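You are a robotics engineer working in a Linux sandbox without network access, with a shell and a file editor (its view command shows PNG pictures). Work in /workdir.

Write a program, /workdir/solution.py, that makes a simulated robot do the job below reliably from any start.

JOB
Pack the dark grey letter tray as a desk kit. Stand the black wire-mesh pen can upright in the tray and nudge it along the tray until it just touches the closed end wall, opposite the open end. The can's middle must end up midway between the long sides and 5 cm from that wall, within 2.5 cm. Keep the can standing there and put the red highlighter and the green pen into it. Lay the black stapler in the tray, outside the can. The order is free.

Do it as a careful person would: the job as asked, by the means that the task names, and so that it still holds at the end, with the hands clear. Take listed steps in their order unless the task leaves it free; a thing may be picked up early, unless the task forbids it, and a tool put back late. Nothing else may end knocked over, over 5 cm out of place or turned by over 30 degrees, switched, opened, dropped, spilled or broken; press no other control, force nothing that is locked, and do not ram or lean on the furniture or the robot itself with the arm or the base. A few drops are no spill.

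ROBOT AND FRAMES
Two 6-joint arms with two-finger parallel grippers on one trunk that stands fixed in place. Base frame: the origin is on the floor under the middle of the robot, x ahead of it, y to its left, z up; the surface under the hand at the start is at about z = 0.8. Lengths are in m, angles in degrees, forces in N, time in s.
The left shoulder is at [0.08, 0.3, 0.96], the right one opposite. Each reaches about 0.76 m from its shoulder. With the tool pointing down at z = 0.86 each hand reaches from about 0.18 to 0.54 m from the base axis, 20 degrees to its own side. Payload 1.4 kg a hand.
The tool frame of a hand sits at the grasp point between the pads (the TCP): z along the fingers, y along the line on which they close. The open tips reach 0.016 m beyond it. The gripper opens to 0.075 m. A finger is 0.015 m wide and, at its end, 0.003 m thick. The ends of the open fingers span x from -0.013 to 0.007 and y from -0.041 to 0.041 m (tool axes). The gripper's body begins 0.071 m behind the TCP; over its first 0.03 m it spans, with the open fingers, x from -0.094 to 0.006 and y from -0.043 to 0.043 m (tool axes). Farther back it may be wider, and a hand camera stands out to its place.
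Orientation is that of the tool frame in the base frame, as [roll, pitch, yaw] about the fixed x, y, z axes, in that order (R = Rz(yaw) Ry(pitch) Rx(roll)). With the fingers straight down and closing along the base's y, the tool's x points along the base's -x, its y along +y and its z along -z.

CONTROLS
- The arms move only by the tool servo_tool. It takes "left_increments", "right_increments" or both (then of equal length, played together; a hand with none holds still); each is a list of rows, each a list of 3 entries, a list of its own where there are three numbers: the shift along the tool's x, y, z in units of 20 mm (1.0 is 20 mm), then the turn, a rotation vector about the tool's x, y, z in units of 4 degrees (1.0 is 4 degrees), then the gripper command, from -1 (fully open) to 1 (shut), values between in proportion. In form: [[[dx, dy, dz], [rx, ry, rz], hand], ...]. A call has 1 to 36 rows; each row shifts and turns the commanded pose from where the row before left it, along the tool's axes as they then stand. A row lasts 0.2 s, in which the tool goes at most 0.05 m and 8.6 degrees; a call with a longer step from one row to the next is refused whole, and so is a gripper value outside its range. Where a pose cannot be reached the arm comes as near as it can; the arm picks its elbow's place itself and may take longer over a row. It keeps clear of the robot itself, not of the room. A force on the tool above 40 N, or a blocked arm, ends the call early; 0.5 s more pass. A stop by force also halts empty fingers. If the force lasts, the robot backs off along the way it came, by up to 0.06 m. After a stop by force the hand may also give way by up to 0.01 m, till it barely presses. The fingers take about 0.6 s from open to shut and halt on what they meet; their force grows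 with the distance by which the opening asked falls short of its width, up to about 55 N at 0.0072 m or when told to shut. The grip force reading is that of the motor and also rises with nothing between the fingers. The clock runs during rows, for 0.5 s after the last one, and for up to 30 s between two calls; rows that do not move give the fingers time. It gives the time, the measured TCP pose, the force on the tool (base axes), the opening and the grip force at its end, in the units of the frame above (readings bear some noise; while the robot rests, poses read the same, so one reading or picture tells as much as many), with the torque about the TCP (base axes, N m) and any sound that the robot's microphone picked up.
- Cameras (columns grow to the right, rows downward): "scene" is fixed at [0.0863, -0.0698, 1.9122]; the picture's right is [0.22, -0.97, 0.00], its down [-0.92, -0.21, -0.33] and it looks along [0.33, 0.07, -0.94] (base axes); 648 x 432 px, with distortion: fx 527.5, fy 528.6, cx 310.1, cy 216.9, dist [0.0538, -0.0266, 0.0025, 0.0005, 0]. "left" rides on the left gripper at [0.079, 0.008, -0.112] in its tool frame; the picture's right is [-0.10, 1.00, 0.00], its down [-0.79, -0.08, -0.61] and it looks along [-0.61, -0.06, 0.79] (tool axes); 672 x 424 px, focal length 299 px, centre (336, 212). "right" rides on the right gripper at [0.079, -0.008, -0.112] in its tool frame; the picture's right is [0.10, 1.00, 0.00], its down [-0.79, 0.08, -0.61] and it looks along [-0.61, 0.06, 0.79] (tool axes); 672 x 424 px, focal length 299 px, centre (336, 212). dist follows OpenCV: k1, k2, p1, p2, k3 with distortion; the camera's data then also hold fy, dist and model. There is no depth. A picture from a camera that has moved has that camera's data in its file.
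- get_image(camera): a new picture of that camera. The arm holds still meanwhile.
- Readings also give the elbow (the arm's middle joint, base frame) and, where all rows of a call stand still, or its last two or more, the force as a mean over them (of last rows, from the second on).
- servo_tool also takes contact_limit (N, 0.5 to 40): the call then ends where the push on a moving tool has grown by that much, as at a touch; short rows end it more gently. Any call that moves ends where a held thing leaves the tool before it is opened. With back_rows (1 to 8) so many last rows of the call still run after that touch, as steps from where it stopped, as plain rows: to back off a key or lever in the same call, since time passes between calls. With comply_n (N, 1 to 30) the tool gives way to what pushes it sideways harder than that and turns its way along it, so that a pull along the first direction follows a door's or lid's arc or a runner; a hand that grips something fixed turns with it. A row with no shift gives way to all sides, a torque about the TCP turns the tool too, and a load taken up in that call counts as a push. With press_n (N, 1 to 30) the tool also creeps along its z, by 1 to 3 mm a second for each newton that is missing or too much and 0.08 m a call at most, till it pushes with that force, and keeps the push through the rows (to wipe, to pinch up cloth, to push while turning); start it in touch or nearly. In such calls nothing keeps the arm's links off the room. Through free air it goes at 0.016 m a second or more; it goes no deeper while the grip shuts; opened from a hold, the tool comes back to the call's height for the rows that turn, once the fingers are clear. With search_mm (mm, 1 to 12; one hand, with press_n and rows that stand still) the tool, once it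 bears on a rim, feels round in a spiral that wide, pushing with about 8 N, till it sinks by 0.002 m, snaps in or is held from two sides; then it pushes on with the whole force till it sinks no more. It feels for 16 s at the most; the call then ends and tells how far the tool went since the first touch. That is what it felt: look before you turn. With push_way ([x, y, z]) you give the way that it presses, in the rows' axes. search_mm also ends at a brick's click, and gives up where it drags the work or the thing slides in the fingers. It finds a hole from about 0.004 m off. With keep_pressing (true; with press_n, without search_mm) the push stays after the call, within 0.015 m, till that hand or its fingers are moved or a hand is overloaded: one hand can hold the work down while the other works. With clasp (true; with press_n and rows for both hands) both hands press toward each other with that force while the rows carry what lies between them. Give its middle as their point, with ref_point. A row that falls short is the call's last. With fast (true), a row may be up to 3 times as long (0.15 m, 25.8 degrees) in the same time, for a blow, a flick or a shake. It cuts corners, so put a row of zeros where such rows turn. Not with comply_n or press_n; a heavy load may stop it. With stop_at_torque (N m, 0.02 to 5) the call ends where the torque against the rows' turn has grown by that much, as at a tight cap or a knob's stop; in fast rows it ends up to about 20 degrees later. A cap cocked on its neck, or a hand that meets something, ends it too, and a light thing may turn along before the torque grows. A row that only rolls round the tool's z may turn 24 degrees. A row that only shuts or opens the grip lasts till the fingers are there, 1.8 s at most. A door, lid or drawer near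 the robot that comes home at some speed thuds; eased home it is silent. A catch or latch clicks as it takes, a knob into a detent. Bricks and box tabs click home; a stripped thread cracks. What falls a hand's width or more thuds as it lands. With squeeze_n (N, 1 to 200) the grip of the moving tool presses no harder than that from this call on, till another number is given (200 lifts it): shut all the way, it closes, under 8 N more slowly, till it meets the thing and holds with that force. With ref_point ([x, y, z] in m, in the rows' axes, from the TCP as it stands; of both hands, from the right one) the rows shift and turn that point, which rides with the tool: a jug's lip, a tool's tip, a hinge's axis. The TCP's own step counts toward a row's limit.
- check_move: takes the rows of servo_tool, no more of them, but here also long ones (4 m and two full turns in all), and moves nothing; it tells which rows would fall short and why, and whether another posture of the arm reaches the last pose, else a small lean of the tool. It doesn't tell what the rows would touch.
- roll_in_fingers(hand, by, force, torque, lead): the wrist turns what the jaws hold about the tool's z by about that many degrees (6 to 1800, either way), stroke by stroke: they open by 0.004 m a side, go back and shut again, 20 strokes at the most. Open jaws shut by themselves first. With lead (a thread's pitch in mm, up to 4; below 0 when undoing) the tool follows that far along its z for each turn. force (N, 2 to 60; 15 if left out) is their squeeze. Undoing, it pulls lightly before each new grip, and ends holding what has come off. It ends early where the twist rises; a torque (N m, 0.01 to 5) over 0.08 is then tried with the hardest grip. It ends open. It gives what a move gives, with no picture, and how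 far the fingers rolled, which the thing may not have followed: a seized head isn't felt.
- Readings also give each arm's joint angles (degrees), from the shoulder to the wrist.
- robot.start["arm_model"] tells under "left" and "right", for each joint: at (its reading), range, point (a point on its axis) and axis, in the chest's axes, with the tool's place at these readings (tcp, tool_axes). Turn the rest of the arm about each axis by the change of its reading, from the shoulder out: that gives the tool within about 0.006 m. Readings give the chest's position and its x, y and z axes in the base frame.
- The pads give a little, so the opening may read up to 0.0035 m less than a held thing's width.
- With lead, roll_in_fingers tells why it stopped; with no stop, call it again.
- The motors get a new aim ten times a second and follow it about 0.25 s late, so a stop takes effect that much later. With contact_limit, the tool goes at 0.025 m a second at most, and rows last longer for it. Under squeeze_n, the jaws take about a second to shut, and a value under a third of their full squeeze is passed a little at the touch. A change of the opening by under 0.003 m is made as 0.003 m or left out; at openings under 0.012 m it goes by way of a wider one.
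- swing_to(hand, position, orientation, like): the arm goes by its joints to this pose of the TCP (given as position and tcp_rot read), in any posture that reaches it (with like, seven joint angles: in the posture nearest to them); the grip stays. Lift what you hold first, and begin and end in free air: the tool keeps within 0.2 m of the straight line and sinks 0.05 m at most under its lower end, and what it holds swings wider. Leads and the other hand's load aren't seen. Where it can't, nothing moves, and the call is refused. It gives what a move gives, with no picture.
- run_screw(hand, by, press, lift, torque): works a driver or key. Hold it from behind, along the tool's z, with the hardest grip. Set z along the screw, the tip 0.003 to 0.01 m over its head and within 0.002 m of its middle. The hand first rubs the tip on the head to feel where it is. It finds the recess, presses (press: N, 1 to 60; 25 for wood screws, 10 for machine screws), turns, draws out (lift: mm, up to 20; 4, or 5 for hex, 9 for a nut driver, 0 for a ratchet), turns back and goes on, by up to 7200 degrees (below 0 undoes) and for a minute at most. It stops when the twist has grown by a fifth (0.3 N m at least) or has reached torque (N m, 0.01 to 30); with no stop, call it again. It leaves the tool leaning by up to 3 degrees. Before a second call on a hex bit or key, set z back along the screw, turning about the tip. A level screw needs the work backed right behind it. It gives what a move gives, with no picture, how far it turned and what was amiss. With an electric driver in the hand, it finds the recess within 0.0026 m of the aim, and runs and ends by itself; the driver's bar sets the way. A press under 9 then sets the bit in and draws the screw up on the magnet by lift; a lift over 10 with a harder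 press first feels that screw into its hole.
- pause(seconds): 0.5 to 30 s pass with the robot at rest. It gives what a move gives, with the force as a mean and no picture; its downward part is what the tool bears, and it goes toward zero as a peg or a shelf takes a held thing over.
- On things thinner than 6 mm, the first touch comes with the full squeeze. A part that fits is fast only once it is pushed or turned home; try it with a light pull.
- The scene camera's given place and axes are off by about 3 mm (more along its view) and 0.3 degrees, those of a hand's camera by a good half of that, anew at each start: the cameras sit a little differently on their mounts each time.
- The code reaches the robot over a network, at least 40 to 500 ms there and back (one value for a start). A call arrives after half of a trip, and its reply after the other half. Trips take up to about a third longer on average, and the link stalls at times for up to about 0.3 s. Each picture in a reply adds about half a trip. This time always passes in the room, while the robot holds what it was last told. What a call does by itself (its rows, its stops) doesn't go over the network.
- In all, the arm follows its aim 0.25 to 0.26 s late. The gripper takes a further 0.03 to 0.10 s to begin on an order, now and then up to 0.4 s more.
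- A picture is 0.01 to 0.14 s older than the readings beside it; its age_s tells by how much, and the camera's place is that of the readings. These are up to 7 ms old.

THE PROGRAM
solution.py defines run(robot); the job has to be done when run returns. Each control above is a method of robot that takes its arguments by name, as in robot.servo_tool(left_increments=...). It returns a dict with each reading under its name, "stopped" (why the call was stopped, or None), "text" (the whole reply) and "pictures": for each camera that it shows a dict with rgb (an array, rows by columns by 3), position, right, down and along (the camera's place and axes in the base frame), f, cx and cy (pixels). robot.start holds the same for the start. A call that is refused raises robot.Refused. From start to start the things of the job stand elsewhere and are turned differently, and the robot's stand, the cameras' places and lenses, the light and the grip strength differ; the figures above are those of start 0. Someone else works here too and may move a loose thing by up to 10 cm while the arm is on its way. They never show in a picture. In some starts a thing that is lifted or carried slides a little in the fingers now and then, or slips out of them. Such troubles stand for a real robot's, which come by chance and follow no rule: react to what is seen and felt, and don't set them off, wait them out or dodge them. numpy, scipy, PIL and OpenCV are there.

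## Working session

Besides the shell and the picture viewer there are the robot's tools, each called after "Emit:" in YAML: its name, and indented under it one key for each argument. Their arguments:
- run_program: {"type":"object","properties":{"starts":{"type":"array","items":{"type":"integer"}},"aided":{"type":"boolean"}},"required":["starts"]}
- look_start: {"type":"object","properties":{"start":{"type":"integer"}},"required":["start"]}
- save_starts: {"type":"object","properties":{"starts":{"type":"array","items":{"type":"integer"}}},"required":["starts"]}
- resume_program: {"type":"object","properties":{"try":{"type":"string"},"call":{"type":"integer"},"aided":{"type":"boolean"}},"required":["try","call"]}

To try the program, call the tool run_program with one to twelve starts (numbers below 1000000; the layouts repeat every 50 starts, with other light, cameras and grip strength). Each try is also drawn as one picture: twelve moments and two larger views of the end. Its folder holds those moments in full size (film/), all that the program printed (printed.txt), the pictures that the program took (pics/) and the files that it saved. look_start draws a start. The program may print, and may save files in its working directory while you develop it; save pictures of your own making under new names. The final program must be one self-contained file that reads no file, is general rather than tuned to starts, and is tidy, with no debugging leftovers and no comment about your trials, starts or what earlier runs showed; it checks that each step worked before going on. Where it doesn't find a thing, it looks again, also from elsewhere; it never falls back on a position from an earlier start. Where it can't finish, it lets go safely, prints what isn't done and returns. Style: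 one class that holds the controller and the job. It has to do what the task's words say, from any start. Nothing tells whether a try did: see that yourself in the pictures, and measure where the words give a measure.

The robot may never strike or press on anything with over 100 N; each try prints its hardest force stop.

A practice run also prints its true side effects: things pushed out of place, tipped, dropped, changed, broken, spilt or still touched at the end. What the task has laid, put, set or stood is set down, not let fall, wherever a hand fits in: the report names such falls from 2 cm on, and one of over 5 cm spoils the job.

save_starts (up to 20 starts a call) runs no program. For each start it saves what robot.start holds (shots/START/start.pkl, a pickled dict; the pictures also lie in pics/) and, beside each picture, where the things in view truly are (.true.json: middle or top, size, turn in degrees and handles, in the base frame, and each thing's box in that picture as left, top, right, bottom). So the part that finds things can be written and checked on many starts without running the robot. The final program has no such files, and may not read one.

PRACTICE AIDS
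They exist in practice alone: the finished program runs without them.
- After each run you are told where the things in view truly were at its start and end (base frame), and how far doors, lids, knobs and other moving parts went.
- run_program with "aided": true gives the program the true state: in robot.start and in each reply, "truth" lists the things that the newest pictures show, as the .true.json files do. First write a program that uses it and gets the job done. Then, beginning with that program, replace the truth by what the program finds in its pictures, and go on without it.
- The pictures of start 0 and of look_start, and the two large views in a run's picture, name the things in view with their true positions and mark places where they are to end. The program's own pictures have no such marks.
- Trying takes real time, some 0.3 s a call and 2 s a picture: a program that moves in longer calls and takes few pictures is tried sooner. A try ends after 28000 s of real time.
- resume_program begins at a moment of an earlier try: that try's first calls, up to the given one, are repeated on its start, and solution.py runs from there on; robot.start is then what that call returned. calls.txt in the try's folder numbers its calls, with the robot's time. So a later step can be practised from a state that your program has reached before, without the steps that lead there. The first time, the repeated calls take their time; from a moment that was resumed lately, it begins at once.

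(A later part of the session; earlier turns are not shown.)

View /workdir/runs/010_start9/film.png

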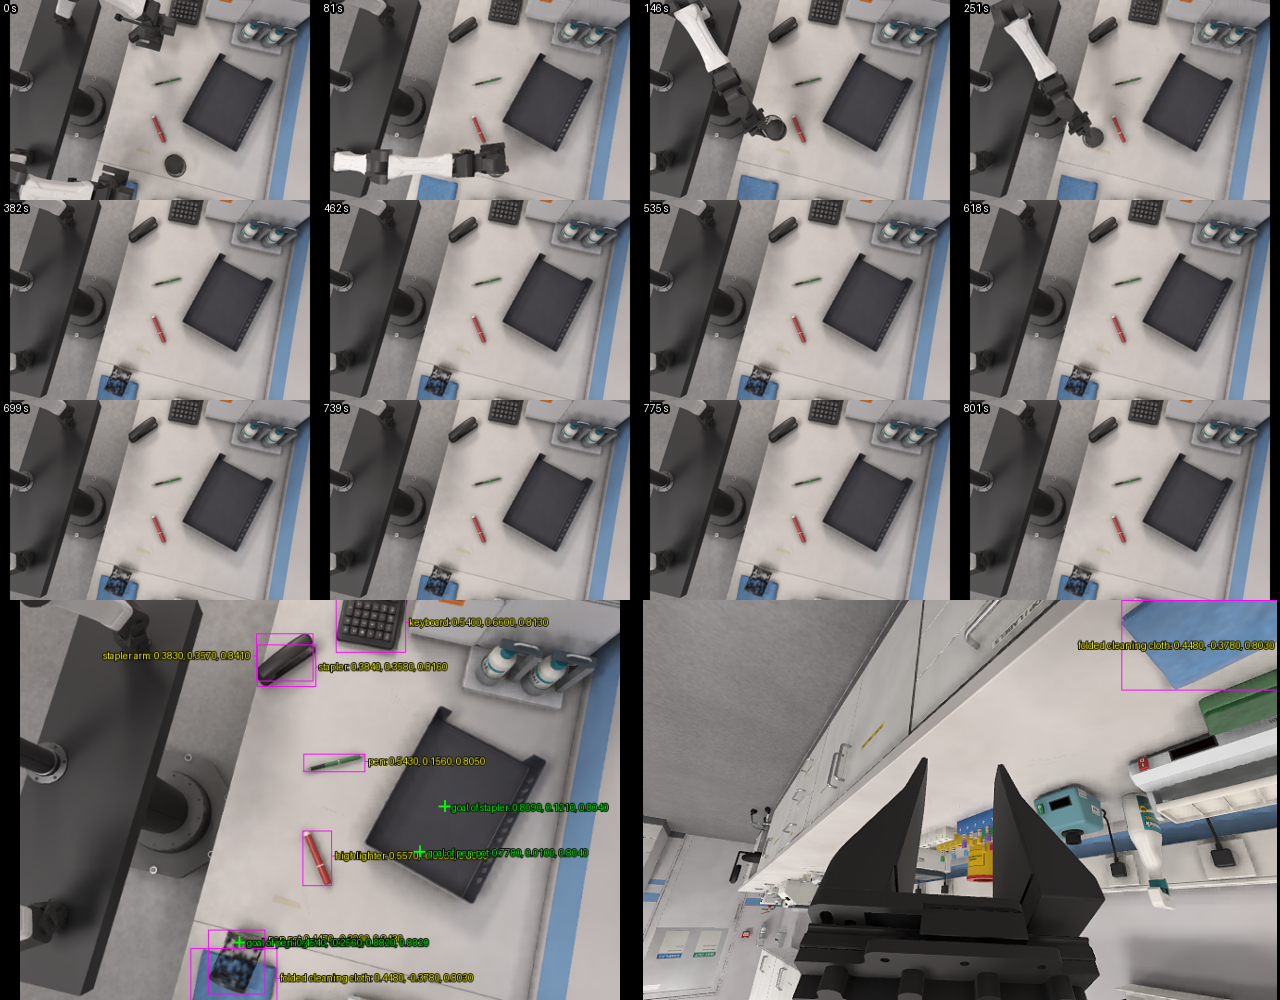

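```bash
cd /workdir && for s in 4 17; do grep -v '^    #' runs/010_start$s/log.txt | grep -v sight | cut -c1-210 | sed 's/SURVEY\(.\{6\}\).*\] can in/SURVEY\1 can in/' ; echo; done
```

```text
SURVEY #5 tr can in tray [-126 318 0] true [-128 321 0]
SURVEY #21 t can in tray [-126 318 -0] true [-128 321 0]
PLAN can right 2.0 stand [511 -7 800]
  MOVED #26 pen pot [660 -238 849] by [-4 60 0] yaw 161.0 161.0 tilt 0
PRINT Trouble: the right hand does not see the can where it was
SURVEY #31 t can in tray [-87 273 0] true [-88 277 0]
PLAN can right 2.0 stand [532 -13 800]
  load #45 can 0.72/0.6 change [5 0 6] [ 1. -2.  0.] before held-err [-3 -4 6] tilt 5/5 after held-err [-2 -4 -1] tilt 7/5
  load #51 can 0.81/0.6 change [-2 0 0] [ 1. -1.  4.] before held-err [-4 -1 1] tilt 1/3 after held-err [-4 -0 2] tilt 0/3
  release can [536 -8 849] yaw 179.0 tilt 0 foot 0.8
  released can [536 -8 849] yaw 179.0 tilt 0 foot 0.8
SURVEY #61 t can in tray [112 212 0] true [111 216 0]
PLAN can left 0.4 stand None
  MOVED #73 pen pot [536 -8 849] by [-3 4 0] yaw 179.0 -169.0 tilt 1
  load #75 can 0.60/0.5 change [-2 -1 -3] [ 2. -2. -1.] before held-err [3 -4 -1] tilt 2/1 after held-err [3 -6 1] tilt 1/1
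  load #81 can 0.68/0.5 change [0 1 4] [-1. -4.  0.] before held-err [-0 -8 2] tilt 5/8 after held-err [5 -8 1] tilt 9/8
  load #87 can 0.81/0.6 change [-2 1 1] [ 0. -5.  0.] before held-err [-4 -2 3] tilt 4/7 after held-err [2 -2 4] tilt 8/7
PRINT Trouble: found no way to set the can down
  release can [566 -10 853] yaw -174.0 tilt 6 foot 0.799
  MOVED #95 pen pot [566 -10 853] by [2 0 -4] yaw -174.0 -178.0 tilt 0
  released can [568 -10 849] yaw -178.0 tilt 0 foot 0.8
SURVEY #98 t can in tray [85 195 -0] true [85 198 0]
PLAN can left 0.4 stand None
  MOVED #110 pen pot [568 -10 849] by [-3 2 0] yaw -178.0 -167.0 tilt 1
  load #112 can 0.65/0.5 change [-3 1 0] [-0. -1. -1.] before held-err [4 -5 0] tilt 1/1 after held-err [6 -6 1] tilt 1/1
  load #118 can 0.60/0.5 change [3 -1 -0] [-2. -1. -1.] before held-err [4 -7 6] tilt 4/2 after held-err [2 -7 4] tilt 5/2
  release can [686 107 854] yaw -168.0 tilt 1 foot 0.804
  released can [687 108 853] yaw -169.0 tilt 0 foot 0.804
SURVEY #127  can in tray [64 31 4] true [64 32 4]
NUDGE from [64 31 4]
  MOVED #142 pen pot [686 109 853] by [-1 38 0] yaw -170.0 172.0 tilt 0
  MOVED #143 pen pot [685 147 853] by [1 16 0] yaw 172.0 164.0 tilt 0
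  MOVED #144 pen pot [686 163 853] by [2 0 0] yaw 164.0 166.0 tilt 0
  push left 1.4 w 0.043 [-23.  62.  47.  17.   3.  45.] [700 68 896]
SURVEY #147  can in tray [96 -13 4] true [97 -12 4]
NUDGE from [96 -13 4]
  MOVED #161 pen pot [688 163 853] by [-16 4 0] yaw 166.0 168.0 tilt 0
  MOVED #162 pen pot [672 167 853] by [-10 4 0] yaw 168.0 169.0 tilt 0
  push left 2.2 w 0.057 [-17.  61.  48.  15.   8.  16.] [716 140 900]
SURVEY #166  can in tray [122 -2 4] true [123 -2 4]
PLAN stapler left 8.4 stand None
  STOP #179 withdraw<pick time: 386.2 | left_position: [0.415, 0.2494, 0.9258] | left_tcp_rot: [179.7, 52.6, -158.0] | left_contact_force: [-0.3, -0.2, 0.3] | left_torque: [-0.03, -0.02, 0.04] | left_opening: 0
PRINT Trouble: the left arm was stopped: stopped in row 8 (left hand): the held thing left the tool; the commanded pose is now the measured one
SURVEY #183  can in tray [122 -2 4] true [123 -2 4]
PLAN stapler left 8.5 stand None
  load #197 stapler 0.61/0.7 change [-0 -0 0] [-0.  0. -0.] before held-err [4 -5 0] tilt 3/3 after held-err [4 -5 0] tilt 3/3
  STOP #199 travel<show<approach<put time: 423.8 | left_position: [0.4243, 0.2528, 0.949] | left_tcp_rot: [-179.8, 52.7, -162.0] | left_contact_force: [4.2, 0.3, 0.8] | left_torque: [-0.02, -0.01, -0.12] | left
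PRINT Trouble: the left arm was stopped: stopped in row 5 (left hand): the held thing left the tool; the commanded pose is now the measured one
SURVEY #202  can in tray [122 -2 4] true [123 -2 4]
PLAN stapler left 8.5 stand None
  load #216 stapler 0.61/1.0 change [-0 -0 0] [-0.  0. -0.] before held-err [3 -6 5] tilt 2/5 after held-err [3 -6 5] tilt 2/5
  load #222 stapler 0.59/1.0 change [-0 -0 0] [-0.  0. -0.] before held-err [-1 -2 13] tilt 7/4 after held-err [-1 -2 13] tilt 7/4
  release stapler [715 77 824] yaw -173.0 tilt 3 foot 0.804
  MOVED #228 stapler [715 77 824] by [1 0 -4] yaw -173.0 -173.0 tilt 0
  released stapler [716 77 820] yaw -173.0 tilt 0 foot 0.804
SURVEY #231  can in tray [122 -2 4] true [122 -2 4]
PLAN highlighter right 3.1 stand [460 23 800]
  load #245 highlighter 0.83/0.6 change [0 0 0] [0. 0. 0.] before held-err [-1 -2 1] slope 0/3 after held-err [-1 -2 1] slope 0/3
  load #251 highlighter 0.77/0.6 change [0 0 0] [0. 0. 0.] before held-err [-9 -7 1] slope 5/9 after held-err [-9 -7 1] slope 5/9
  release highlighter [462 30 809] yaw -130.0 tilt 1 foot 0.8
  released highlighter [462 31 809] yaw -130.0 tilt 0 foot 0.8
SURVEY #261  can in tray [122 -2 4] true [123 -2 4]
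PLAN highlighter left 1.5 stand None
  MOVED #274 highlighter [462 31 809] by [3 -3 0] yaw -130.0 -130.0 tilt 0
  load #276 highlighter 0.81/0.8 change [-0 0 -0] [0. 0. 0.] before held-err [-2 -3 -0] slope 1/4 after held-err [-2 -3 -0] slope 1/4
  load #282 highlighter 0.84/0.8 change [4 2 0] [ -1. -12.  -1.] before held-err [-7 -6 3] slope 86/68 after held-err [1 -4 2] slope 74/68
  load #288 highlighter 0.84/0.8 change [-0 0 0] [-0.  0.  0.] before held-err [3 1 4] slope 85/68 after held-err [3 1 4] slope 85/68
  release highlighter [669 170 869] yaw 11.0 tilt 87 foot 0.808
  MOVED #294 highlighter [669 170 869] by [-3 -1 0] yaw 11.0 -60.0 tilt 90
  released highlighter [666 169 869] yaw 2.0 tilt 90 foot 0.808
SURVEY #297  can in tray [122 -2 4] true [123 -2 4]
PLAN pen left 0.1 stand None
  STOP #311 withdraw<pick time: 643.6 | left_position: [0.4023, 0.0582, 0.8797] | left_tcp_rot: [-179.3, -0.6, 75.2] | left_contact_force: [0.0, -0.7, -0.5] | left_torque: [-0.02, 0.01, -0.01] | left_opening: 0
PRINT Trouble: the left arm was stopped: stopped in row 7 (left hand): the held thing left the tool; the commanded pose is now the measured one
SURVEY #316  can in tray [122 -2 4] true [123 -2 4]
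PLAN pen left 0.1 stand None
  load #331 pen 0.83/0.6 change [0 0 0] [0. 0. 0.] before held-err [0 -5 1] slope 0/4 after held-err [0 -5 1] slope 0/4
  load #337 pen 0.79/0.6 change [0 0 0] [0. 0. 0.] before held-err [-6 -2 4] slope 89/73 after held-err [-6 -2 4] slope 89/73
  MOVED #342 highlighter [667 169 869] by [2 -1 0] yaw -11.0 0.0 tilt 90
  release pen [657 173 879] yaw -39.0 tilt 91 foot 0.808
  MOVED #343 pen [657 173 879] by [-15 9 -2] yaw -39.0 -31.0 tilt 99
  released pen [642 182 877] yaw -31.0 tilt 99 foot 0.806
SURVEY #346  can in tray [124 -2 4] true [12
INSPECT [124 -1 5]
SURVEY #351  can in tray [122
PRINT The desk kit is packed.

SURVEY #5 tr can in tray [-66 218 -0] true [-65 217 0]
SURVEY #21 t can in tray [-66 218 -0] true [-65 217 0]
PLAN can right 0.7 stand None
  MOVED #33 pen pot [679 -128 849] by [0 -2 2] yaw 133.0 129.0 tilt 3
  load #35 can 0.61/0.5 change [-7 -2 1] [ 4. -3.  1.] before held-err [6 -2 -4] tilt 4/6 after held-err [11 -3 1] tilt 7/6
  load #41 can 0.68/0.6 change [-6 -1 -2] [-3.  5.  1.] before held-err [9 1 4] tilt 10/9 after held-err [10 2 7] tilt 6/9
  load #47 can 0.65/0.6 change [-1 -0 -0] [ 1. -1.  3.] before held-err [10 1 10] tilt 3/8 after held-err [9 -0 10] tilt 4/8
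  release can [563 104 857] yaw 143.0 tilt 7 foot 0.802
  MOVED #53 pen pot [563 104 857] by [0 1 -4] yaw 143.0 152.0 tilt 0
  released can [563 105 853] yaw 152.0 tilt 0 foot 0.804
SURVEY #56 t can in tray [71 -3 4] true [71 -5 4]
NUDGE from [71 -3 4]
  MOVED #70 pen pot [563 105 853] by [-36 -2 0] yaw 152.0 148.0 tilt 0
  MOVED #71 pen pot [527 103 853] by [-19 1 0] yaw 148.0 146.0 tilt 0
  push left 0.6 w 0.057 [-11.  56.  49.  46. -21. -33.] [601 111 890]
SURVEY #75 t can in tray [121 0 4] true [123 -1 4]
PLAN stapler left 0.9 stand None
  load #89 stapler 0.91/0.6 change [0 0 -0] [0. 0. 0.] before held-err [4 -2 1] tilt 2/2 after held-err [4 -2 1] tilt 2/2
  load #95 stapler 0.90/0.6 change [0 0 -0] [0. 0. 0.] before held-err [8 -1 4] tilt 3/3 after held-err [8 -1 4] tilt 3/3
  MOVED #100 letter tray [631 94 804] by [2 -1 0] yaw 86.0 86.0 tilt None
  release stapler [664 78 820] yaw -35.0 tilt 1 foot 0.804
  released stapler [664 78 820] yaw -35.0 tilt 0 foot 0.804
SURVEY #104  can in tray [121 -2 4] true [124 -1 4]
PLAN highlighter right 1.6 stand None
  MOVED #117 highlighter [337 -40 808] by [2 0 1] yaw -71.0 -70.0 tilt 0
  load #119 highlighter 0.77/0.7 change [-0 0 -0] [0. 0. 0.] before held-err [4 -5 -3] slope 1/5 after held-err [4 -5 -3] slope 1/5
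  load #125 highlighter 0.78/0.6 change [-0 0 -0] [0. 0. 0.] before held-err [4 -3 -4] slope 87/68 after held-err [4 -3 -4] slope 87/68
  release highlighter [519 109 871] yaw 37.0 tilt 93 foot 0.81
  MOVED #131 highlighter [519 109 871] by [4 3 -2] yaw 37.0 -155.0 tilt 89
  MOVED #132 highlighter [523 112 869] by [-2 -1 0] yaw -155.0 35.0 tilt 91
  released highlighter [521 111 869] yaw 35.0 tilt 91 foot 0.808
SURVEY #134  can in tray [121 -2 4] true [124 -1 4]
PLAN pen left 0.6 stand None
  MOVED #147 pen [411 69 805] by [-6 2 0] yaw 77.0 77.0 tilt 0
  STOP #148 withdraw<pick time: 320.4 | left_position: [0.3985, 0.0184, 0.8829] | left_tcp_rot: [173.5, -10.9, 76.3] | left_contact_force: [2.2, -2.0, -0.4] | left_torque: [0.04, 0.02, -0.01] | left_opening: 0.
PRINT Trouble: the left arm was stopped: stopped in row 7 (left hand): the held thing left the tool; the commanded pose is now the measured one
SURVEY #153  can in tray [121 -2 4] true [124 -1 4]
PLAN pen left 0.7 stand None
  MOVED #166 pen [414 64 805] by [-5 2 0] yaw 75.0 75.0 tilt 2
  load #168 pen 0.83/0.6 change [0 0 0] [ 0.  0. -0.] before held-err [4 -3 3] slope 0/2 after held-err [4 -3 3] slope 0/2
  load #174 pen 0.81/0.6 change [0 0 0] [ 0.  0. -0.] before held-err [6 1 1] slope 89/75 after held-err [6 1 1] slope 89/75
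  release pen [504 113 879] yaw -98.0 tilt 91 foot 0.808
  MOVED #180 pen [504 113 879] by [1 6 -1] yaw -98.0 -96.0 tilt 93
  MOVED #181 pen [505 119 878] by [2 -12 -12] yaw -96.0 -59.0 tilt 125
  released pen [507 107 866] yaw -59.0 tilt 125 foot 0.805
SURVEY #183  can in tray [121 -4 4] true [124 -1 4]
INSPECT [124 -1 4]
SCOUT can
SURVEY #192  can in tra
PRINT The desk kit is packed.
```

```bash
cd /workdir && grep -n -A14 'MOVED #153' runs/010_start9/log.txt | cut -c1-250; grep -B8 'MOVED #153' runs/010_start9/log.txt | cut -c1-250;  grep -B6 -A5 'MOVED #112' runs/010_start9/log.txt | cut -c1-250; grep -B6 -A5 'MOVED #87' runs/010_start9/log.txt | cut -c1-250
```

```text
154:  MOVED #153 pen pot [468 -124 849] by [5 -4 3] yaw 32.0 32.0 tilt 4
155-    #153 t342 l jaws<pick n2 at [459 -154 892] e[3 -2 4] a1.3 F[0 -2 2] w0.0106  
156-  STOP #154 withdraw<pick time: 345.2 | left_position: [0.4546, -0.1512, 0.9767] | left_tcp_rot: [-175.7, 64.4, 137.8] | left_contact_force: [0.4, 0.6, 0.2] | left_torque: [0.0, 0.04, 0.02] | left_opening: 0.0 | left_finger_force: 39.2 | left_joi
157-PRINT Trouble: the left arm was stopped: stopped in row 9 (left hand): the held thing left the tool; the commanded pose is now the measured one
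158-    #155 t347 l jaws<recover<recover n2 at [458 -152 978] e[0 0 0] a0.0 F[-0 1 -1] w0.0446  
159-    #156 t356 l travel<park<survey<survey n35 at [207 510 1036] e[0 1 -2] a0.1 F[3 2 2] w0.0446  
160-SCOUT can
161-    #159 t363 r travel<scout<scout<survey<survey n16 at [411 -229 1012] e[1 -2 -1] a0.2 F[-4 -2 -3] w0.0363  
162-  sight #160 r scout<scout<survey<survey [ 17  19  74  78 -16  18] off [-0.2 -1.2  1.9 -4.   0.1 -0.6] jump [1 0 2] *tra 0.65/0.6[6 4]+1 can 0.02/1.0[31 181] hig 0.73/1.0[8 2]-0
163-    #161 t368 r travel<park<scout<scout<survey n16 at [208 -511 1037] e[1 -1 -0] a0.5 F[2 -1 1] w0.0363  
164-    #164 t375 l travel<scout<scout<survey<survey n22 at [397 264 1035] e[-1 -1 -0] a0.5 F[-4 2 -3] w0.0446  
165-  sight #165 l scout<scout<survey<survey [-19  16  78  78  24   8] off [-0.5  0.6 -1.2  0.   1.5  0.3] jump [1 -3 -1] sta 0.69/0.5[5 2]-0 hig 0.51/1.0[8 2]-0
166-    #166 t382 l travel<park<scout<scout<survey n21 at [206 511 1037] e[-1 1 -1] a0.4 F[3 0 3] w0.0446  
167-    #169 t389 l travel<scout<scout<survey<survey n25 at [556 333 1021] e[0 -1 -4] a0.5 F[-2 1 -1] w0.0446  
168-  sight #170 l scout<scout<survey<survey [ 1 29 64 54  2 23] off [-0.2  0.2 -0.9  0.1  1.1  0.8] jump [-1 2 2] *tra 0.63/0.8[7 4]+1 pen 0.56/0.9[8 1]-0
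    #144 t329 l travel<show<approach<pick n33 at [405 -88 942] e[0 -1 -1] a0.1 F[-3 6 -2] w0.0521  
  sight #145 l show<approach<pick [-55  27  90  19  17   7] off [-0.5  0.3 -0.9  0.7  2.2  1.4] jump [-1 -0 1] tra 0.43/0.3[5 5]+0 *can 0.53/0.9[7 2] hig 0.64/0.6[9 1]-0
    #146 t332 l travel<approach<pick n8 at [456 -154 979] e[0 -0 2] a0.2 F[-0 -0 2] w0.0521  
    #148 t334 l descend<pick n5 at [455 -154 938] e[-1 1 -2] a0.3 F[-1 -0 2] w0.0521  
  sight #149 l descend<pick [-50  35  91 -10   2  -3] off [-0.5  0.5 -1.   0.5  2.2  1.4] jump [0 -1 -1] *can 0.63/0.7[7 3]
    #150 t337 l descend<pick n5 at [455 -154 916] e[0 0 -1] a0.3 F[-2 0 2] w0.0521  
    #151 t338 l descend<pick n4 at [454 -154 899] e[-1 -0 0] a0.3 F[-0 -0 2] w0.0521  
    #152 t340 l descend<pick n4 at [455 -152 888] e[0 2 1] a0.6 F[0 -1 3] w0.0521  
  MOVED #153 pen pot [468 -124 849] by [5 -4 3] yaw 32.0 32.0 tilt 4
    #105 t237 l travel<approach<pick n8 at [458 -107 975] e[-1 1 -1] a0.4 F[-1 1 2] w0.0521  
    #107 t239 l descend<pick n5 at [458 -107 941] e[-0 0 0] a0.2 F[1 -1 2] w0.0521  
  sight #108 l descend<pick [-47  28 101 -13   3  -4] off [-0.5  0.2 -0.5  0.2  2.   1.6] jump [-2 -2 -1] tra 0.34/0.2[5 5]+0 *can 0.58/0.7[7 3]
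    #109 t242 l descend<pick n5 at [459 -108 917] e[1 0 0] a0.3 F[-1 -0 2] w0.0521  
    #110 t243 l descend<pick n4 at [459 -108 898] e[1 -0 -1] a0.4 F[-2 2 4] w0.0521  
    #111 t245 l descend<pick n4 at [458 -107 887] e[-1 1 0] a0.1 F[-1 1 2] w0.0521  
  MOVED #112 pen pot [470 -77 849] by [4 -5 3] yaw 117.0 120.0 tilt 5
    #112 t248 l jaws<pick n2 at [460 -109 891] e[2 -2 4] a1.1 F[-3 2 1] w0.0106  
  STOP #113 withdraw<pick time: 250.7 | left_position: [0.4559, -0.1091, 0.9637] | left_tcp_rot: [-174.6, 63.9, 142.3] | left_contact_force: [-1.1, 0.0, -0.7] | left_torque: [0.0, -0.03, -0.01] | left_opening: 0.0 | left_finger_force: 20.1 | left_joi
PRINT Trouble: the left arm was stopped: stopped in row 7 (left hand): the held thing left the tool; the commanded pose is now the measured one
    #114 t252 l jaws<recover<recover n2 at [459 -109 965] e[0 0 0] a0.0 F[-0 -0 -1] w0.0442  
    #115 t260 l travel<park<survey<survey n33 at [205 509 1037] e[-2 -1 -1] a0.3 F[3 1 1] w0.0442  
    #80 t184 l travel<approach<pick n9 at [454 -102 974] e[-0 1 -2] a0.6 F[-4 5 -0] w0.0515  
    #82 t186 l descend<pick n5 at [454 -104 941] e[-0 -1 1] a0.1 F[0 0 1] w0.0515  
  sight #83 l descend<pick [-46  27 102 -13   2  -4] off [-0.5  0.1 -0.4  0.2  2.1  1.7] jump [-0 0 -1] tra 0.41/0.2[5 4]+0 *can 0.58/0.7[7 3]
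    #84 t189 l descend<pick n5 at [454 -102 915] e[-1 1 -1] a0.2 F[-2 2 2] w0.0515  
    #85 t190 l descend<pick n4 at [455 -103 898] e[1 0 -1] a0.2 F[-2 1 3] w0.0515  
    #86 t192 l descend<pick n4 at [454 -104 887] e[-0 -1 1] a0.3 F[-0 -0 2] w0.0515  
  MOVED #87 pen pot [466 -73 849] by [2 -6 3] yaw 123.0 124.0 tilt 4
    #87 t194 l jaws<pick n2 at [455 -106 890] e[1 -1 3] a1.1 F[-1 1 2] w0.0116  
    #88 t197 l withdraw<pick n9 at [451 -103 966] e[-4 1 -11] a1.5 F[0 -0 -4] w0.0092 held-err [-1 11 4] tilt 2/7 
  load #89 can 0.59/0.5 change [-3 0 7] [ -2. -10.  -0.] before held-err [-1 11 4] tilt 2/7 after held-err [9 3 2] tilt 8/7
PRINT Trouble: found no way to set the can down
    #90 t199 l withdraw<rise<set_aside<recover n6 at [451 -103 1028] e[-0 -0 -1] a0.5 F[5 -4 -4] w0.0092 held-err [8 3 3] tilt 8/6 
```

```bash
cd /workdir && sed -n '/PLAN can left/,/does not reach/p' runs/010_start6/log.txt | cut -c1-230; grep -v '^    #' runs/010_start2/log.txt | grep -v '  sight' | cut -c1-210 | sed 's/SURVEY\(.\{6\}\).*\] can in/SURVEY\1 can in/' | sed -n '1,200p' | cut -c1-170
```

```text
PLAN can left 0.7 stand None
    #53 t126 l jaws<pick n2 at [206 508 1037] e[-1 -0 1] a0.3 F[1 1 1] w0.0521  
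    #55 t134 l travel<show<approach<pick n32 at [606 22 1008] e[-0 0 -1] a0.4 F[-4 3 -1] w0.0521  
  sight #56 l show<approach<pick [-35  55  34  44  30  16] off [-0.3  0.3  0.1 -1.1 -0.2  6.1] jump [4 0 -3] tra 0.58/0.5[-1 -0]+0 *can 0.55/1.0[-2 -1]
    #57 t138 l travel<approach<pick n12 at [595 -97 961] e[1 3 -15] a1.6 F[-4 2 -1] w0.0521  
    #59 t140 l descend<pick n4 at [599 -104 953] e[1 -1 13] a1.6 F[-2 1 0] w0.0521  
  sight #60 l descend<pick [-35  62  31  32  -9   0] off [-0.4  0.5 -0.1 -0.8 -0.3  6. ] jump [-2 -1 -3] tra 0.60/0.3[-2 -0]+0 *can 0.71/0.6[-3 0]
    #61 t142 l descend<pick n7 at [601 -105 916] e[1 -1 1] a0.3 F[-1 1 1] w0.0521  
    #62 t144 l descend<pick n4 at [600 -104 897] e[-1 1 -0] a0.5 F[12 -7 1] w0.0521  
    #63 t145 l descend<pick n4 at [601 -104 887] e[0 1 1] a0.2 F[6 -4 -0] w0.0521  
  MOVED #64 pen pot [627 -76 849] by [-5 1 0] yaw -162.0 -151.0 tilt 0
    #64 t148 l jaws<pick n2 at [602 -104 887] e[1 -0 -0] a0.5 F[-3 2 -0] w0.0084  
    #65 t150 l withdraw<pick n9 at [590 -96 960] e[-4 2 -17] a2.2 F[14 -10 0] w0.0084 held-err [3 -0 3] tilt 4/4 
  load #66 can 0.57/0.5 change [-4 -3 1] [-9. -4. -8.] before held-err [3 -0 1] tilt 4/4 after held-err [-2 -3 3] tilt 8/4
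    #68 t157 l travel<show<approach<put n27 at [519 150 1127] e[3 -6 -4] a1.7 F[2 -3 2] w0.0084 held-err [1 -3 -3] tilt 51/52 
  sight #69 l show<approach<put [-35  26  61  48  55  14] off [-0.2 -0.4  0.3 -0.8 -0.3  5. ] jump [-2 3 5] *tra 0.74/0.8[-0 -1]+0
    #71 t167 l travel<approach<put n41 at [651 53 951] e[-3 4 -15] a2.5 F[-7 2 -2] w0.0084 held-err [0 -1 8] tilt 2/6 
  load #73 can 0.69/0.5 change [3 -2 -2] [1. 1. 0.] before held-err [-1 -1 7] tilt 2/6 after held-err [-5 -1 7] tilt 4/6
PRINT Trouble: the left arm does not reach far enough
SCOUT pen
SURVEY #19 t can in tray [-73 288 1] true [-74 288 0]
SURVEY #36 t can in tray [-72 290 0] true [-74 288 0]
PLAN can right 2.2 stand [579 -11 800]
  MOVED #49 pen pot [679 -93 849] by [-5 4 0] yaw 102.0 98.0 tilt 0
  load #51 can 0.60/0.5 change [-10 2 -1] [ 2. -1.  4.] before held-err [4 -7 -4] tilt 3/4 after held-err [7 -2 2] tilt 5/4
  load #57 can 0.62/0.5 change [-0 0 0] [-0.  0. -0.] before held-err [4 0 4] tilt 1/2 after held-err [4 0 4] tilt 1/2
  release can [580 -4 850] yaw 113.0 tilt 2 foot 0.8
  released can [581 -4 849] yaw 114.0 tilt 0 foot 0.8
SURVEY #66 t can in tray [56 255 0] true [54 253 0]
PLAN can left 0.2 stand None
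  MOVED #78 pen pot [581 -4 849] by [-3 -2 1] yaw 114.0 114.0 tilt 2
  load #80 can 0.76/0.6 change [-2 -1 -1] [-1. -3.  2.] before held-err [1 -3 -3] tilt 2/3 after held-err [5 -5 1] tilt 5/3
  load #86 can 0.81/0.6 change [1 -0 -1] [-1.  1. -2.] before held-err [4 -5 0] tilt 14/11 after held-err [1 -5 -0] tilt 13/11
  release can [674 199 854] yaw 124.0 tilt 1 foot 0.804
  released can [673 199 853] yaw 124.0 tilt 0 foot 0.804
SURVEY #95 t can in tray [68 29 4] true [64 30 4]
NUDGE from [68 29 4]
  MOVED #109 pen pot [672 199 853] by [-22 34 0] yaw 124.0 123.0 tilt 0
  MOVED #110 pen pot [650 233 853] by [-10 19 0] yaw 123.0 123.0 tilt 0
  push left 1.1 w 0.048 [-19.  61.  47.  25.  17.  45.] [695 168 893]
SURVEY #114  can in tray [121 -4 4] true [118 -2 4]
PLAN stapler left 3.4 stand None
  load #128 stapler 0.50/0.6 change [0 0 0] [-0.  0.  0.] before held-err [3 -6 -1] tilt 2/3 after held-err [3 -6 -1] tilt 2/3
  load #134 stapler 0.62/1.0 change [0 0 0] [-0.  0.  0.] before held-err [9 5 4] tilt 4/4 after held-err [9 5 4] tilt 4/4
  MOVED #139 pen pot [640 252 853] by [2 0 0] yaw 123.0 123.0 tilt 0
  MOVED #139 letter tray [744 197 804] by [2 0 0] yaw 63.0 63.0 tilt None
  release stapler [754 149 820] yaw 173.0 tilt 1 foot 0.804
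  released stapler [754 148 820] yaw 173.0 tilt 0 foot 0.804
SURVEY #143  can in tray [120 -5 4] true [118 -2 4]
PLAN highlighter right 3.3 stand [505 -100 800]
  MOVED #155 highlighter [475 -190 808] by [5 3 0] yaw 120.0 120.0 tilt 54
  load #157 highlighter 0.78/0.6 change [0 0 0] [0. 0. 0.] before held-err [-1 -5 -1] slope 0/6 after held-err [-1 -5 -1] slope 0/6
  load #163 highlighter 0.75/0.6 change [0 0 0] [0. 0. 0.] before held-err [0 -6 4] slope 1/6 after held-err [0 -6 4] slope 1/6
  release highlighter [508 -91 808] yaw -157.0 tilt 55 foot 0.796
  released highlighter [508 -91 808] yaw -157.0 tilt 54 foot 0.796
SURVEY #173  can in tray [121 -4 4] true [118 -2 4]
PLAN highlighter left 1.7 stand None
  MOVED #186 highlighter [508 -91 808] by [4 -6 1] yaw -157.0 -158.0 tilt 54
  load #188 highlighter 0.84/0.8 change [2 2 3] [-1. -9.  0.] before held-err [-5 1 5] slope 0/7 after held-err [-2 -1 -4] slope 8/7
  load #194 highlighter 0.83/0.8 change [0 -0 0] [0. 0. 0.] before held-err [4 0 6] slope 89/69 after held-err [4 0 6] slope 89/69
  release highlighter [652 250 869] yaw 1.0 tilt 85 foot 0.807
  MOVED #200 highlighter [652 250 869] by [9 3 0] yaw 1.0 10.0 tilt 77
  released highlighter [661 253 869] yaw 10.0 tilt 77 foot 0.807
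SURVEY #203  can in tray [121 -8 4] true [118 -2 4]
PLAN pen left 1.0 stand None
  MOVED #215 pen [425 4 805] by [-3 -2 0] yaw 132.0 130.0 tilt 2
  load #217 pen 0.83/0.6 change [0 0 -0] [0. 0. 0.] before held-err [5 -7 8] slope 4/5 after held-err [5 -7 8] slope 4/5
PRINT Trouble: the left hand does not see the can where it was
  release pen [471 83 806] yaw 129.0 tilt 4 foot 0.8
  MOVED #228 pen [471 83 806] by [2 4 -2] yaw 129.0 130.0 tilt 54
  released pen [473 87 804] yaw 130.0 tilt 54 foot 0.796
SURVEY #232  can in tray [121 -6 4] true [118 -2 4]
PLAN pen left 1.0 stand None
  load #246 pen 0.85/0.6 change [0 0 -0] [0. 0. 0.] before held-err [4 -9 6] slope 3/6 after held-err [4 -9 6] slope 3/6
PRINT Trouble: found no way to set the pen down
  release pen [469 89 804] yaw 128.0 tilt 55 foot 0.796
  released pen [468 89 804] yaw 128.0 tilt 54 foot 0.796
SURVEY #258  can in tray [120 -7 4] true [118 -2 4]
PLAN pen left 0.9 stand None
  load #272 pen 0.82/0.6 change [7 -1 1] [ 1. -7.  0.] before held-err [4 -5 5] slope 0/5 after held-err [0 -1 -3] slope 7/5
PRINT Trouble: found no way to set the pen down
  release pen [451 63 811] yaw 94.0 tilt 54 foot 0.795
  MOVED #280 pen [451 63 811] by [-1 1 -7] yaw 94.0 94.0 tilt 54
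  released pen [450 64 804] yaw 94.0 tilt 54 foot 0.796
SURVEY #284  can in tray [120 -7 4] true [118 -2 4]
PLAN pen left 0.5 stand None
  MOVED #296 pen [450 64 804] by [-4 0 1] yaw 94.0 95.0 tilt 60
  load #298 pen 0.87/0.5 change [0 0 0] [-0.  0. -0.] before held-err [1 -9 3] slope 0/5 after held-err [1 -9 3] slope 0/5
PRINT Trouble: found no way to set the pen down
  release pen [443 55 806] yaw 82.0 tilt 65 foot 0.796
  MOVED #306 pen [443 55 806] by [-4 2 -1] yaw 82.0 82.0 tilt 18
  released pen [439 57 805] yaw 82.0 tilt 18 foot 0.798
SURVEY #311  can in tray [120 -8 4] true [118 -2 4]
PLAN pen left 0.1 stand None
  load #326 pen 0.84/0.6 change [0 0 0] [0. 0. 0.] before held-err [0 -11 5] slope 1/4 after held-err [0 -11 5] slope 1/4
PRINT Trouble: found no way to set the pen down
  release pen [434 61 806] yaw 83.0 tilt 18 foot 0.798
  released pen [434 61 805] yaw 83.0 tilt 18 foot 0.798
SURVEY #339  can in tray [120 -7 4] true [118 -2 4]
PLAN pen left 0.1 stand None
  load #354 pen 0.83/0.6 change [1 -0 4] [ 0. -7. -2.] before held-err [1 -10 4] slope 1/5 after held-err [-1 -11 -6] slope 8/5
PRINT Trouble: found no way to set the pen down
  release pen [439 112 811] yaw 83.0 tilt 20 foot 0.797
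  MOVED #362 pen [439 112 811] by [0 0 -6] yaw 83.0 83.0 tilt 18
  released pen [439 112 805] yaw 83.0 tilt 18 foot 0.798
SURVEY #367  can in tray [120 -8 4] true [118 -2 4]
INSPECT [118 -4 5]
SURVEY #372  can in tray [122 -7 4] true [118 -2 4]
NUDGE from [122 -7 4]
  MOVED #385 pen pot [642 252 853] by [-3 1 0] yaw 123.0 123.0 tilt 0
  MOVED #385 highlighter [660 253 869] by [-2 0 0] yaw 10.0 8.0 tilt 77
  MOVED #387 pen pot [639 253 853] by [-3 0 0] yaw 122.0 121.0 tilt 0
  MOVED #387 highlighter [657 253 869] by [-2 -1 0] yaw 8.0 6.0 tilt 77
  push left 5.5 w 0.048 [-5. 58. 43. 38.  5. -7.] [679 256 906]
SURVEY #391  can in tray [123 -5 4] true [123 0 4]
INSPECT [122 -3 4]
SURVEY #396  can in tray [134 70 4] true [123 0 4]
NUDGE from [134 70 4]
PRINT Trouble: the left hand does not see the can where it was
SURVEY #404  can in tray [134 70 4] true [123 0 4]
NUDGE from [134 70 4]
PRINT Trouble: the left hand does not see the can where it was
SURVEY #410  can in tray [135 70 4] true [123 0 4]
NUDGE from [135 70 4]
PRINT Trouble: the left hand does not see the can where it was
SURVEY #418  can in tray [134 70 4] true [123 0 4]
NUDGE from [134 70 4]
PRINT Trouble: the left hand does not see the can where it was
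SURVEY #426  can in tray [134 70 4] true [123 0 4]
PRINT Trouble: found no way to move the highlighter
SURVEY #427  can in tray [133 72 4] true [123 0 4]
PRINT Trouble: found no way to move the highlighter
SURVEY #428  can in tray [134 70 4] true [123 0 4]
PRINT Trouble: found no way to move the highlighter
SURVEY #429  can in tray [134 70 4] true [123 0 4]
PRINT Trouble: found no way to move the highlighter
PRINT Not done: nudge, highlighter, pen, inspection
```

View /workdir/runs/010_start2/film.png

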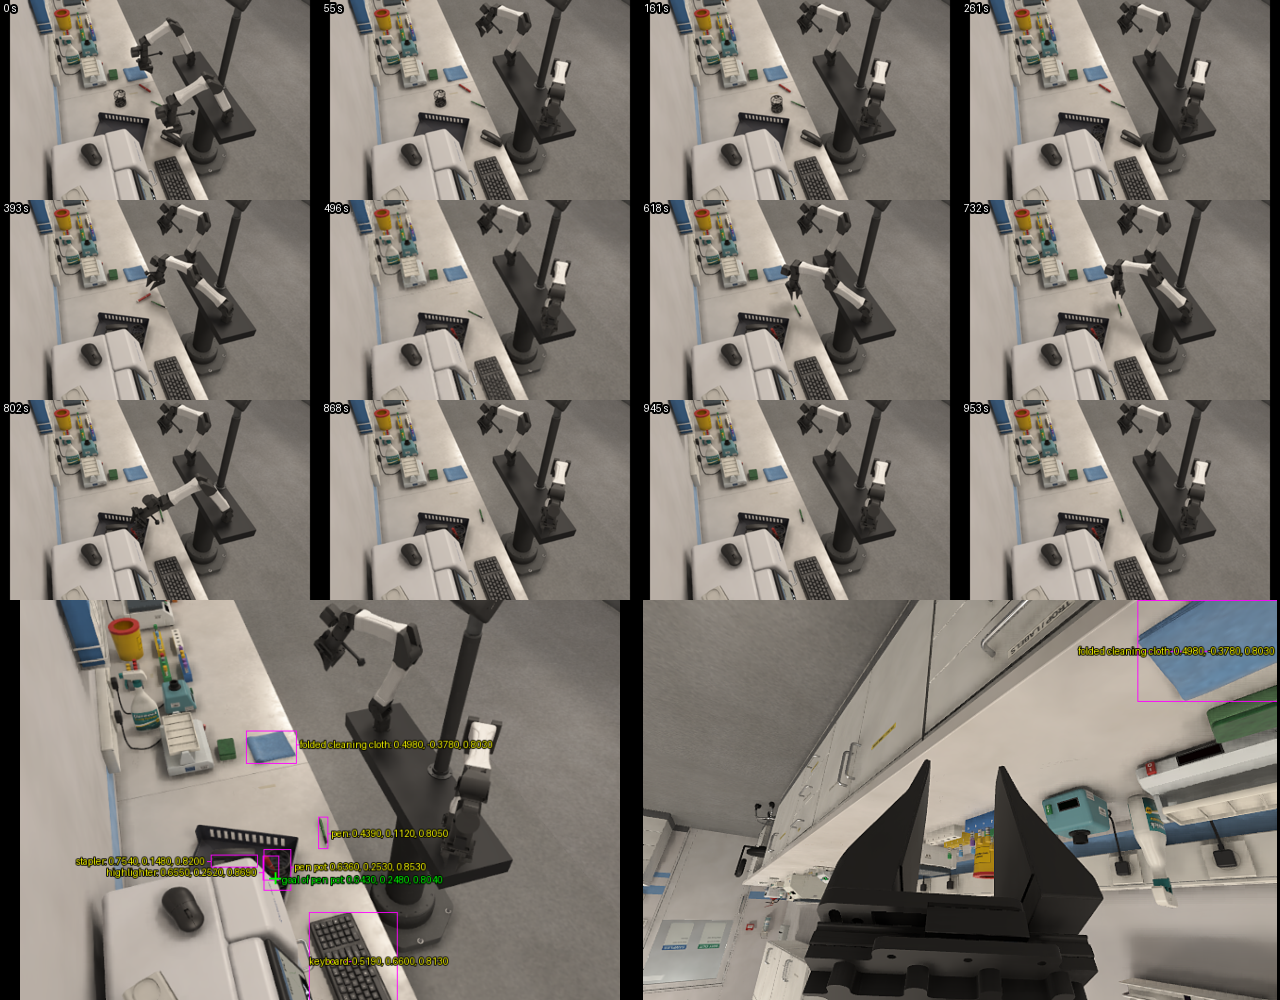

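```bash
cd /workdir && cat dev/s1.py dev/load.py; sed -n '/SURVEY #203/,/PRINT/p' runs/010_start2/log.txt | cut -c1-250; grep -E 'SURVEY #(19|36|203|391|396)' runs/010_start2/log.txt
```

```text
from load import *
ims=[];lab=[]
for run,tags in [(a.split(':')[0],a.split(':')[1].split(',')) for a in sys.argv[1:]]:
    data,start=load(run)
    for d in data:
        if d['tag'] in tags or str(d['call']) in tags:
            s,arm,v=restore(start,d);im=image(d,1,0.6)
            if d['tag']=='sight':
                s.look=lambda a:v;s.sight(arm,'tray')
            im[v.hidden>0]=(im[v.hidden>0]*0.8+[40,0,0]).astype(np.uint8)
            k=1
            if d['cam']=='scene':
                c=s.project(v,spot(s.things['tray'])[None])[0].astype(int);x0,y0=max(c[0]-112,0),max(c[1]-71,0);k=3
                im=cv2.resize(im[y0:y0+141,x0:x0+224],None,fx=3,fy=3,interpolation=cv2.INTER_CUBIC);v.centre=v.centre-[x0,y0]
            T=dict(s.standing())
            if d.get('held'): T.pop(d['held']['name'],None);T[d['held']['name']]=s.forward(arm,s.measure(arm))@inv(d['held']['grasp'])
            for n,f in T.items(): draw(s,im,v,n,f,(0,0,255),k)
            ims.append(im);lab.append(f"{run} #{d['call']} {d['tag']}")
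mont(ims[:6],'v/m.png',2,1.0,lab);print(len(ims))
import sys,pickle,glob,time;sys.path.insert(0,'/workdir/dev')
exec(''.join(open('/workdir/src/'+f).read() for f in('a_head.py','b_motion.py','c_vision.py','d_job.py','e_tail.py')))
from mont import mont
np.set_printoptions(suppress=True,linewidth=200,precision=3)
NAMES={'can':'pen pot','highlighter':'highlighter','pen':'pen','stapler':'stapler'}
def true_things(T):
    out={}
    t=T.get('letter tray') or T.get('top letter tray')
    if t: c=t.get('centre',t.get('top'));out['tray']=pose(c[0],c[1],0.8,t['yaw']+90)
    for n,k in NAMES.items():
        if k in T: c=T[k]['centre'];out[n]=pose(c[0],c[1],T[k]['foot_top_z'][0],T[k]['yaw'])
    return out
def load(run):
    data,start=pickle.load(open(glob.glob(f'/workdir/runs/{run}/data.pkl')[0],'rb'))[:2]
    return data,start
def restore(start,d,kit=None,calib=True):
    """A DeskKit in the state of record d and the view."""
    r=Record(start=start,get_image=lambda camera:{'pictures':{camera:d['pic']}})
    s=kit or DeskKit(r);s.robot=r
    s.reading=d['reading'];s.things=dict(d['things']);s.done=set(d.get('done',d.get('packed')));s.scores=d.get('scores',{})
    for a,v in zip(s.arms,d['arms']):
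        if calib: a.offset=v['offset'].copy();a.doubt=v.get('doubt',a.doubt);a.sighted=v.get('sighted')
        a.load=v['load'] and Record(**v['load']);a.angles=s.measure(a)
    arm={'left':s.arms[0],'right':s.arms[1]}.get(d['cam'])
    return s,arm,s.look(arm)
def image(d,gain=1.0,gamma=1.0):
    p=d['pic'];rgb=p['rgb']
    if 'dist' in p:
        K,I=[np.array([[p['f'],0,p['cx']],[0,fy,p['cy']],[0,0,1]]) for fy in (p.get('fy',p['f']),p['f'])]
        rgb=cv2.remap(rgb,*cv2.initUndistortRectifyMap(K,np.array(p['dist'],float),None,I,rgb.shape[1::-1],cv2.CV_32FC1),cv2.INTER_CUBIC)
    return np.ascontiguousarray((255*((rgb[...,::-1]/255.*gain).clip(0,1))**gamma).astype(np.uint8))
def draw(s,im,view,name,frame,col,k=1):
    px=s.trace(view,s.outlines[name],frame[None])[0][0]
    for p in px:
        if np.abs(p).max()<3000: cv2.circle(im,tuple(np.round((p+0.5)*k-0.5).astype(int)),1,col,-1)
SURVEY #203 tra 0.53[2 -2]+0 | can 0.29[2 4] | sta 0.53[-4 -28]-178 | hig 0.98[6 -6]-155(in can) | pen 0.44[3 -9]-1 ['can', 'highlighter', 'nudge', 'stapler'] can in tray [121 -8 4] true [118 -2 4]
PLAN pen left 1.0 stand None
    #204 t439 l jaws<pick n2 at [206 510 1036] e[0 -0 -0] a0.0 F[2 1 1] w0.0360  
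    #206 t447 l travel<show<approach<pick n30 at [426 -7 897] e[-1 -1 -2] a0.2 F[-7 6 -2] w0.0360  
  sight #207 l show<approach<pick [-41  54  45  72  -1  17] off [-0.  -0.5  0.5 -0.   1.1  0.4] jump [3 -0 2] *pen 0.71/1.0[3 -9]-1
    #208 t450 l travel<approach<pick n5 at [455 -34 883] e[1 2 -4] a0.6 F[-1 0 1] w0.0360  
    #210 t452 l descend<pick n4 at [457 -41 861] e[-1 -1 3] a0.6 F[-7 6 -1] w0.0360  
  sight #211 l descend<pick [-41  63  35  67  -3   8] off [-0.  -0.5  0.5  0.   1.1  0.5] jump [-0 -0 -0] *pen 0.80/0.6[3 -9]-1
    #212 t454 l descend<pick n5 at [460 -40 839] e[-0 1 -1] a0.7 F[2 -2 -0] w0.0360  
    #213 t456 l descend<pick n4 at [460 -41 823] e[-0 1 -3] a0.1 F[-9 8 -0] w0.0360  
    #214 t457 l descend<pick n4 at [460 -43 822] e[-1 -1 12] a0.6 F[5 -4 7] w0.0360  
  MOVED #215 pen [425 4 805] by [-3 -2 0] yaw 132.0 130.0 tilt 2
    #215 t460 l jaws<pick n2 at [460 -44 823] e[-1 -2 12] a0.9 F[5 -6 7] w0.0111  
    #216 t462 l withdraw<pick n7 at [458 -40 885] e[1 -1 4] a0.7 F[9 -7 0] w0.0108 held-err [5 -7 8] slope 4/5 
  load #217 pen 0.83/0.6 change [0 0 -0] [0. 0. 0.] before held-err [5 -7 8] slope 4/5 after held-err [5 -7 8] slope 4/5
    #219 t468 l travel<show<approach<put n21 at [547 181 943] e[0 0 -3] a0.3 F[3 -2 1] w0.0108 held-err [6 7 9] slope 32/36 
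  sight #220 l show<approach<put [ -2  20 116 -19 -29 -33] off [-0.9 -1.4  1.5  0.3 -0.5  0.2] jump [-10 -11 1] tra 0.31/0.8[3 -4]+0 *can 0.18/1.0[2 4] sta 0.31/1.0[-5 -26]-178
PRINT Trouble: the left hand does not see the can where it was
SURVEY #19 tra 0.53[3 -2]+0 | can 0.50[1 -3] | sta 0.74[0 -5]+1 | hig 0.55[1 -3]-1 | pen 0.00 | pen 0.00 | pen 0.00 | pen 0.00 | pen 0.00 | pen 0.79[2 -4]+1 [] can in tray [-73 288 1] true [-74 288 0]
SURVEY #36 tra 0.53[2 -2]+0 | can 0.50[1 -3] | sta 0.74[0 -5]+1 | hig 0.55[2 -3]-1 | pen 0.44[3 -8]-1 [] can in tray [-72 290 0] true [-74 288 0]
SURVEY #203 tra 0.53[2 -2]+0 | can 0.29[2 4] | sta 0.53[-4 -28]-178 | hig 0.98[6 -6]-155(in can) | pen 0.44[3 -9]-1 ['can', 'highlighter', 'nudge', 'stapler'] can in tray [121 -8 4] true [118 -2 4]
SURVEY #367 tra 0.53[2 -2]+0 | can 0.28[2 4] | sta 0.58[-115 80]+118 | hig 0.98[7 -9]-170(in can) | pen 0.52[-1 -9]+0 ['can', 'highlighter', 'nudge', 'stapler'] can in tray [120 -8 4] true [118 -2 4]
SURVEY #391 tra 0.53[2 -2]+0 | can 0.26[5 1] | sta 0.51[-116 83]+117 | hig 0.99[6 -3]+5(in can) | pen 0.51[-1 -9]+0 ['can', 'highlighter', 'nudge', 'stapler'] can in tray [123 -5 4] true [123 0 4]
SURVEY #396 tra 0.53[2 -2]+0 | can 0.31[-39 -60] | sta 0.55[-119 82]+113 | hig 0.53[-5 -65]+92 | pen 0.51[-1 -9]+0 ['can', 'inspection', 'stapler'] can in tray [134 70 4] true [123 0 4]
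```

```bash
cd /workdir && export OMP_NUM_THREADS=1 OPENBLAS_NUM_THREADS=1 && python3 dev/s1.py 010_start2:203,220,396,189,370,395; grep -E '  sight #(1[89]|3[679])' runs/010_start2/log.txt | cut -c1-220
```

```text
4
  sight #18 r scout<scout<survey<survey [12 17 84 76  7  6] off [-1.6 -0.5  0.4 -0.3  1.2 -2.4] jump [1 -7 1] *tra 0.58/0.4[2 -3]+0 can 0.91/0.3[3 -3] sta 0.78/0.5[1 -3]+1 hig 0.76/1.0[2 -3]-0
  sight #182 l descend<pick [-57  66  38  63  22 101] off [ 0.2 -0.4  1.2  0.2  0.5  0.9] jump [-0 -0 -0] *hig 0.74/0.9[-3 -4]-0 pen 0.62/1.0[3 -9]-0
  sight #191 l show<approach<put [-1 32 68 39  3 26] off [-0.2 -0.6  0.5  0.7  0.6  0. ] jump [1 -4 6] tra 0.70/0.6[1 -1]+0 *can 0.37/1.0[1 1] sta 0.16/1.0[-5 -29]-179
  sight #196 l descend<put [-3 32 77 14 -5  1] off [-0.1 -0.4  0.7  0.3  0.9  0.1] jump [1 2 -2] tra 0.66/0.5[-0 -1]+0 *can 0.84/0.2[2 1] sta -0.00/0.6[-5 -29]-179
  sight #370 l show<inspect<inspect [ 1 32 66 48  7  4] off [-0.1 -0.8  1.2 -0.4  0.5  0.1] jump [-3 1 -0] tra 0.59/0.7[2 0]+0 *can 0.31/1.0[3 2] sta 0.15/1.0[-115 80]+118
  sight #376 l show<approach<nudge<nudge [-12  20  95  17  -6 -13] off [ 0.2 -0.9  1.2 -0.2  0.5  0.5] jump [0 4 -0] tra 0.45/0.8[1 -1]+0 *can 0.32/0.9[1 1] sta 0.07/0.9[-114 79]+117
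  sight #394 l show<inspect<inspect [-1 30 67 50 -3 -3] off [-0.2 -0.4 -0.   0.7  1.2  0. ] jump [2 3 3] tra 0.68/0.8[2 -1]+0 *can 0.38/1.0[4 0] sta 0.05/0.9[-116 83]+117
```

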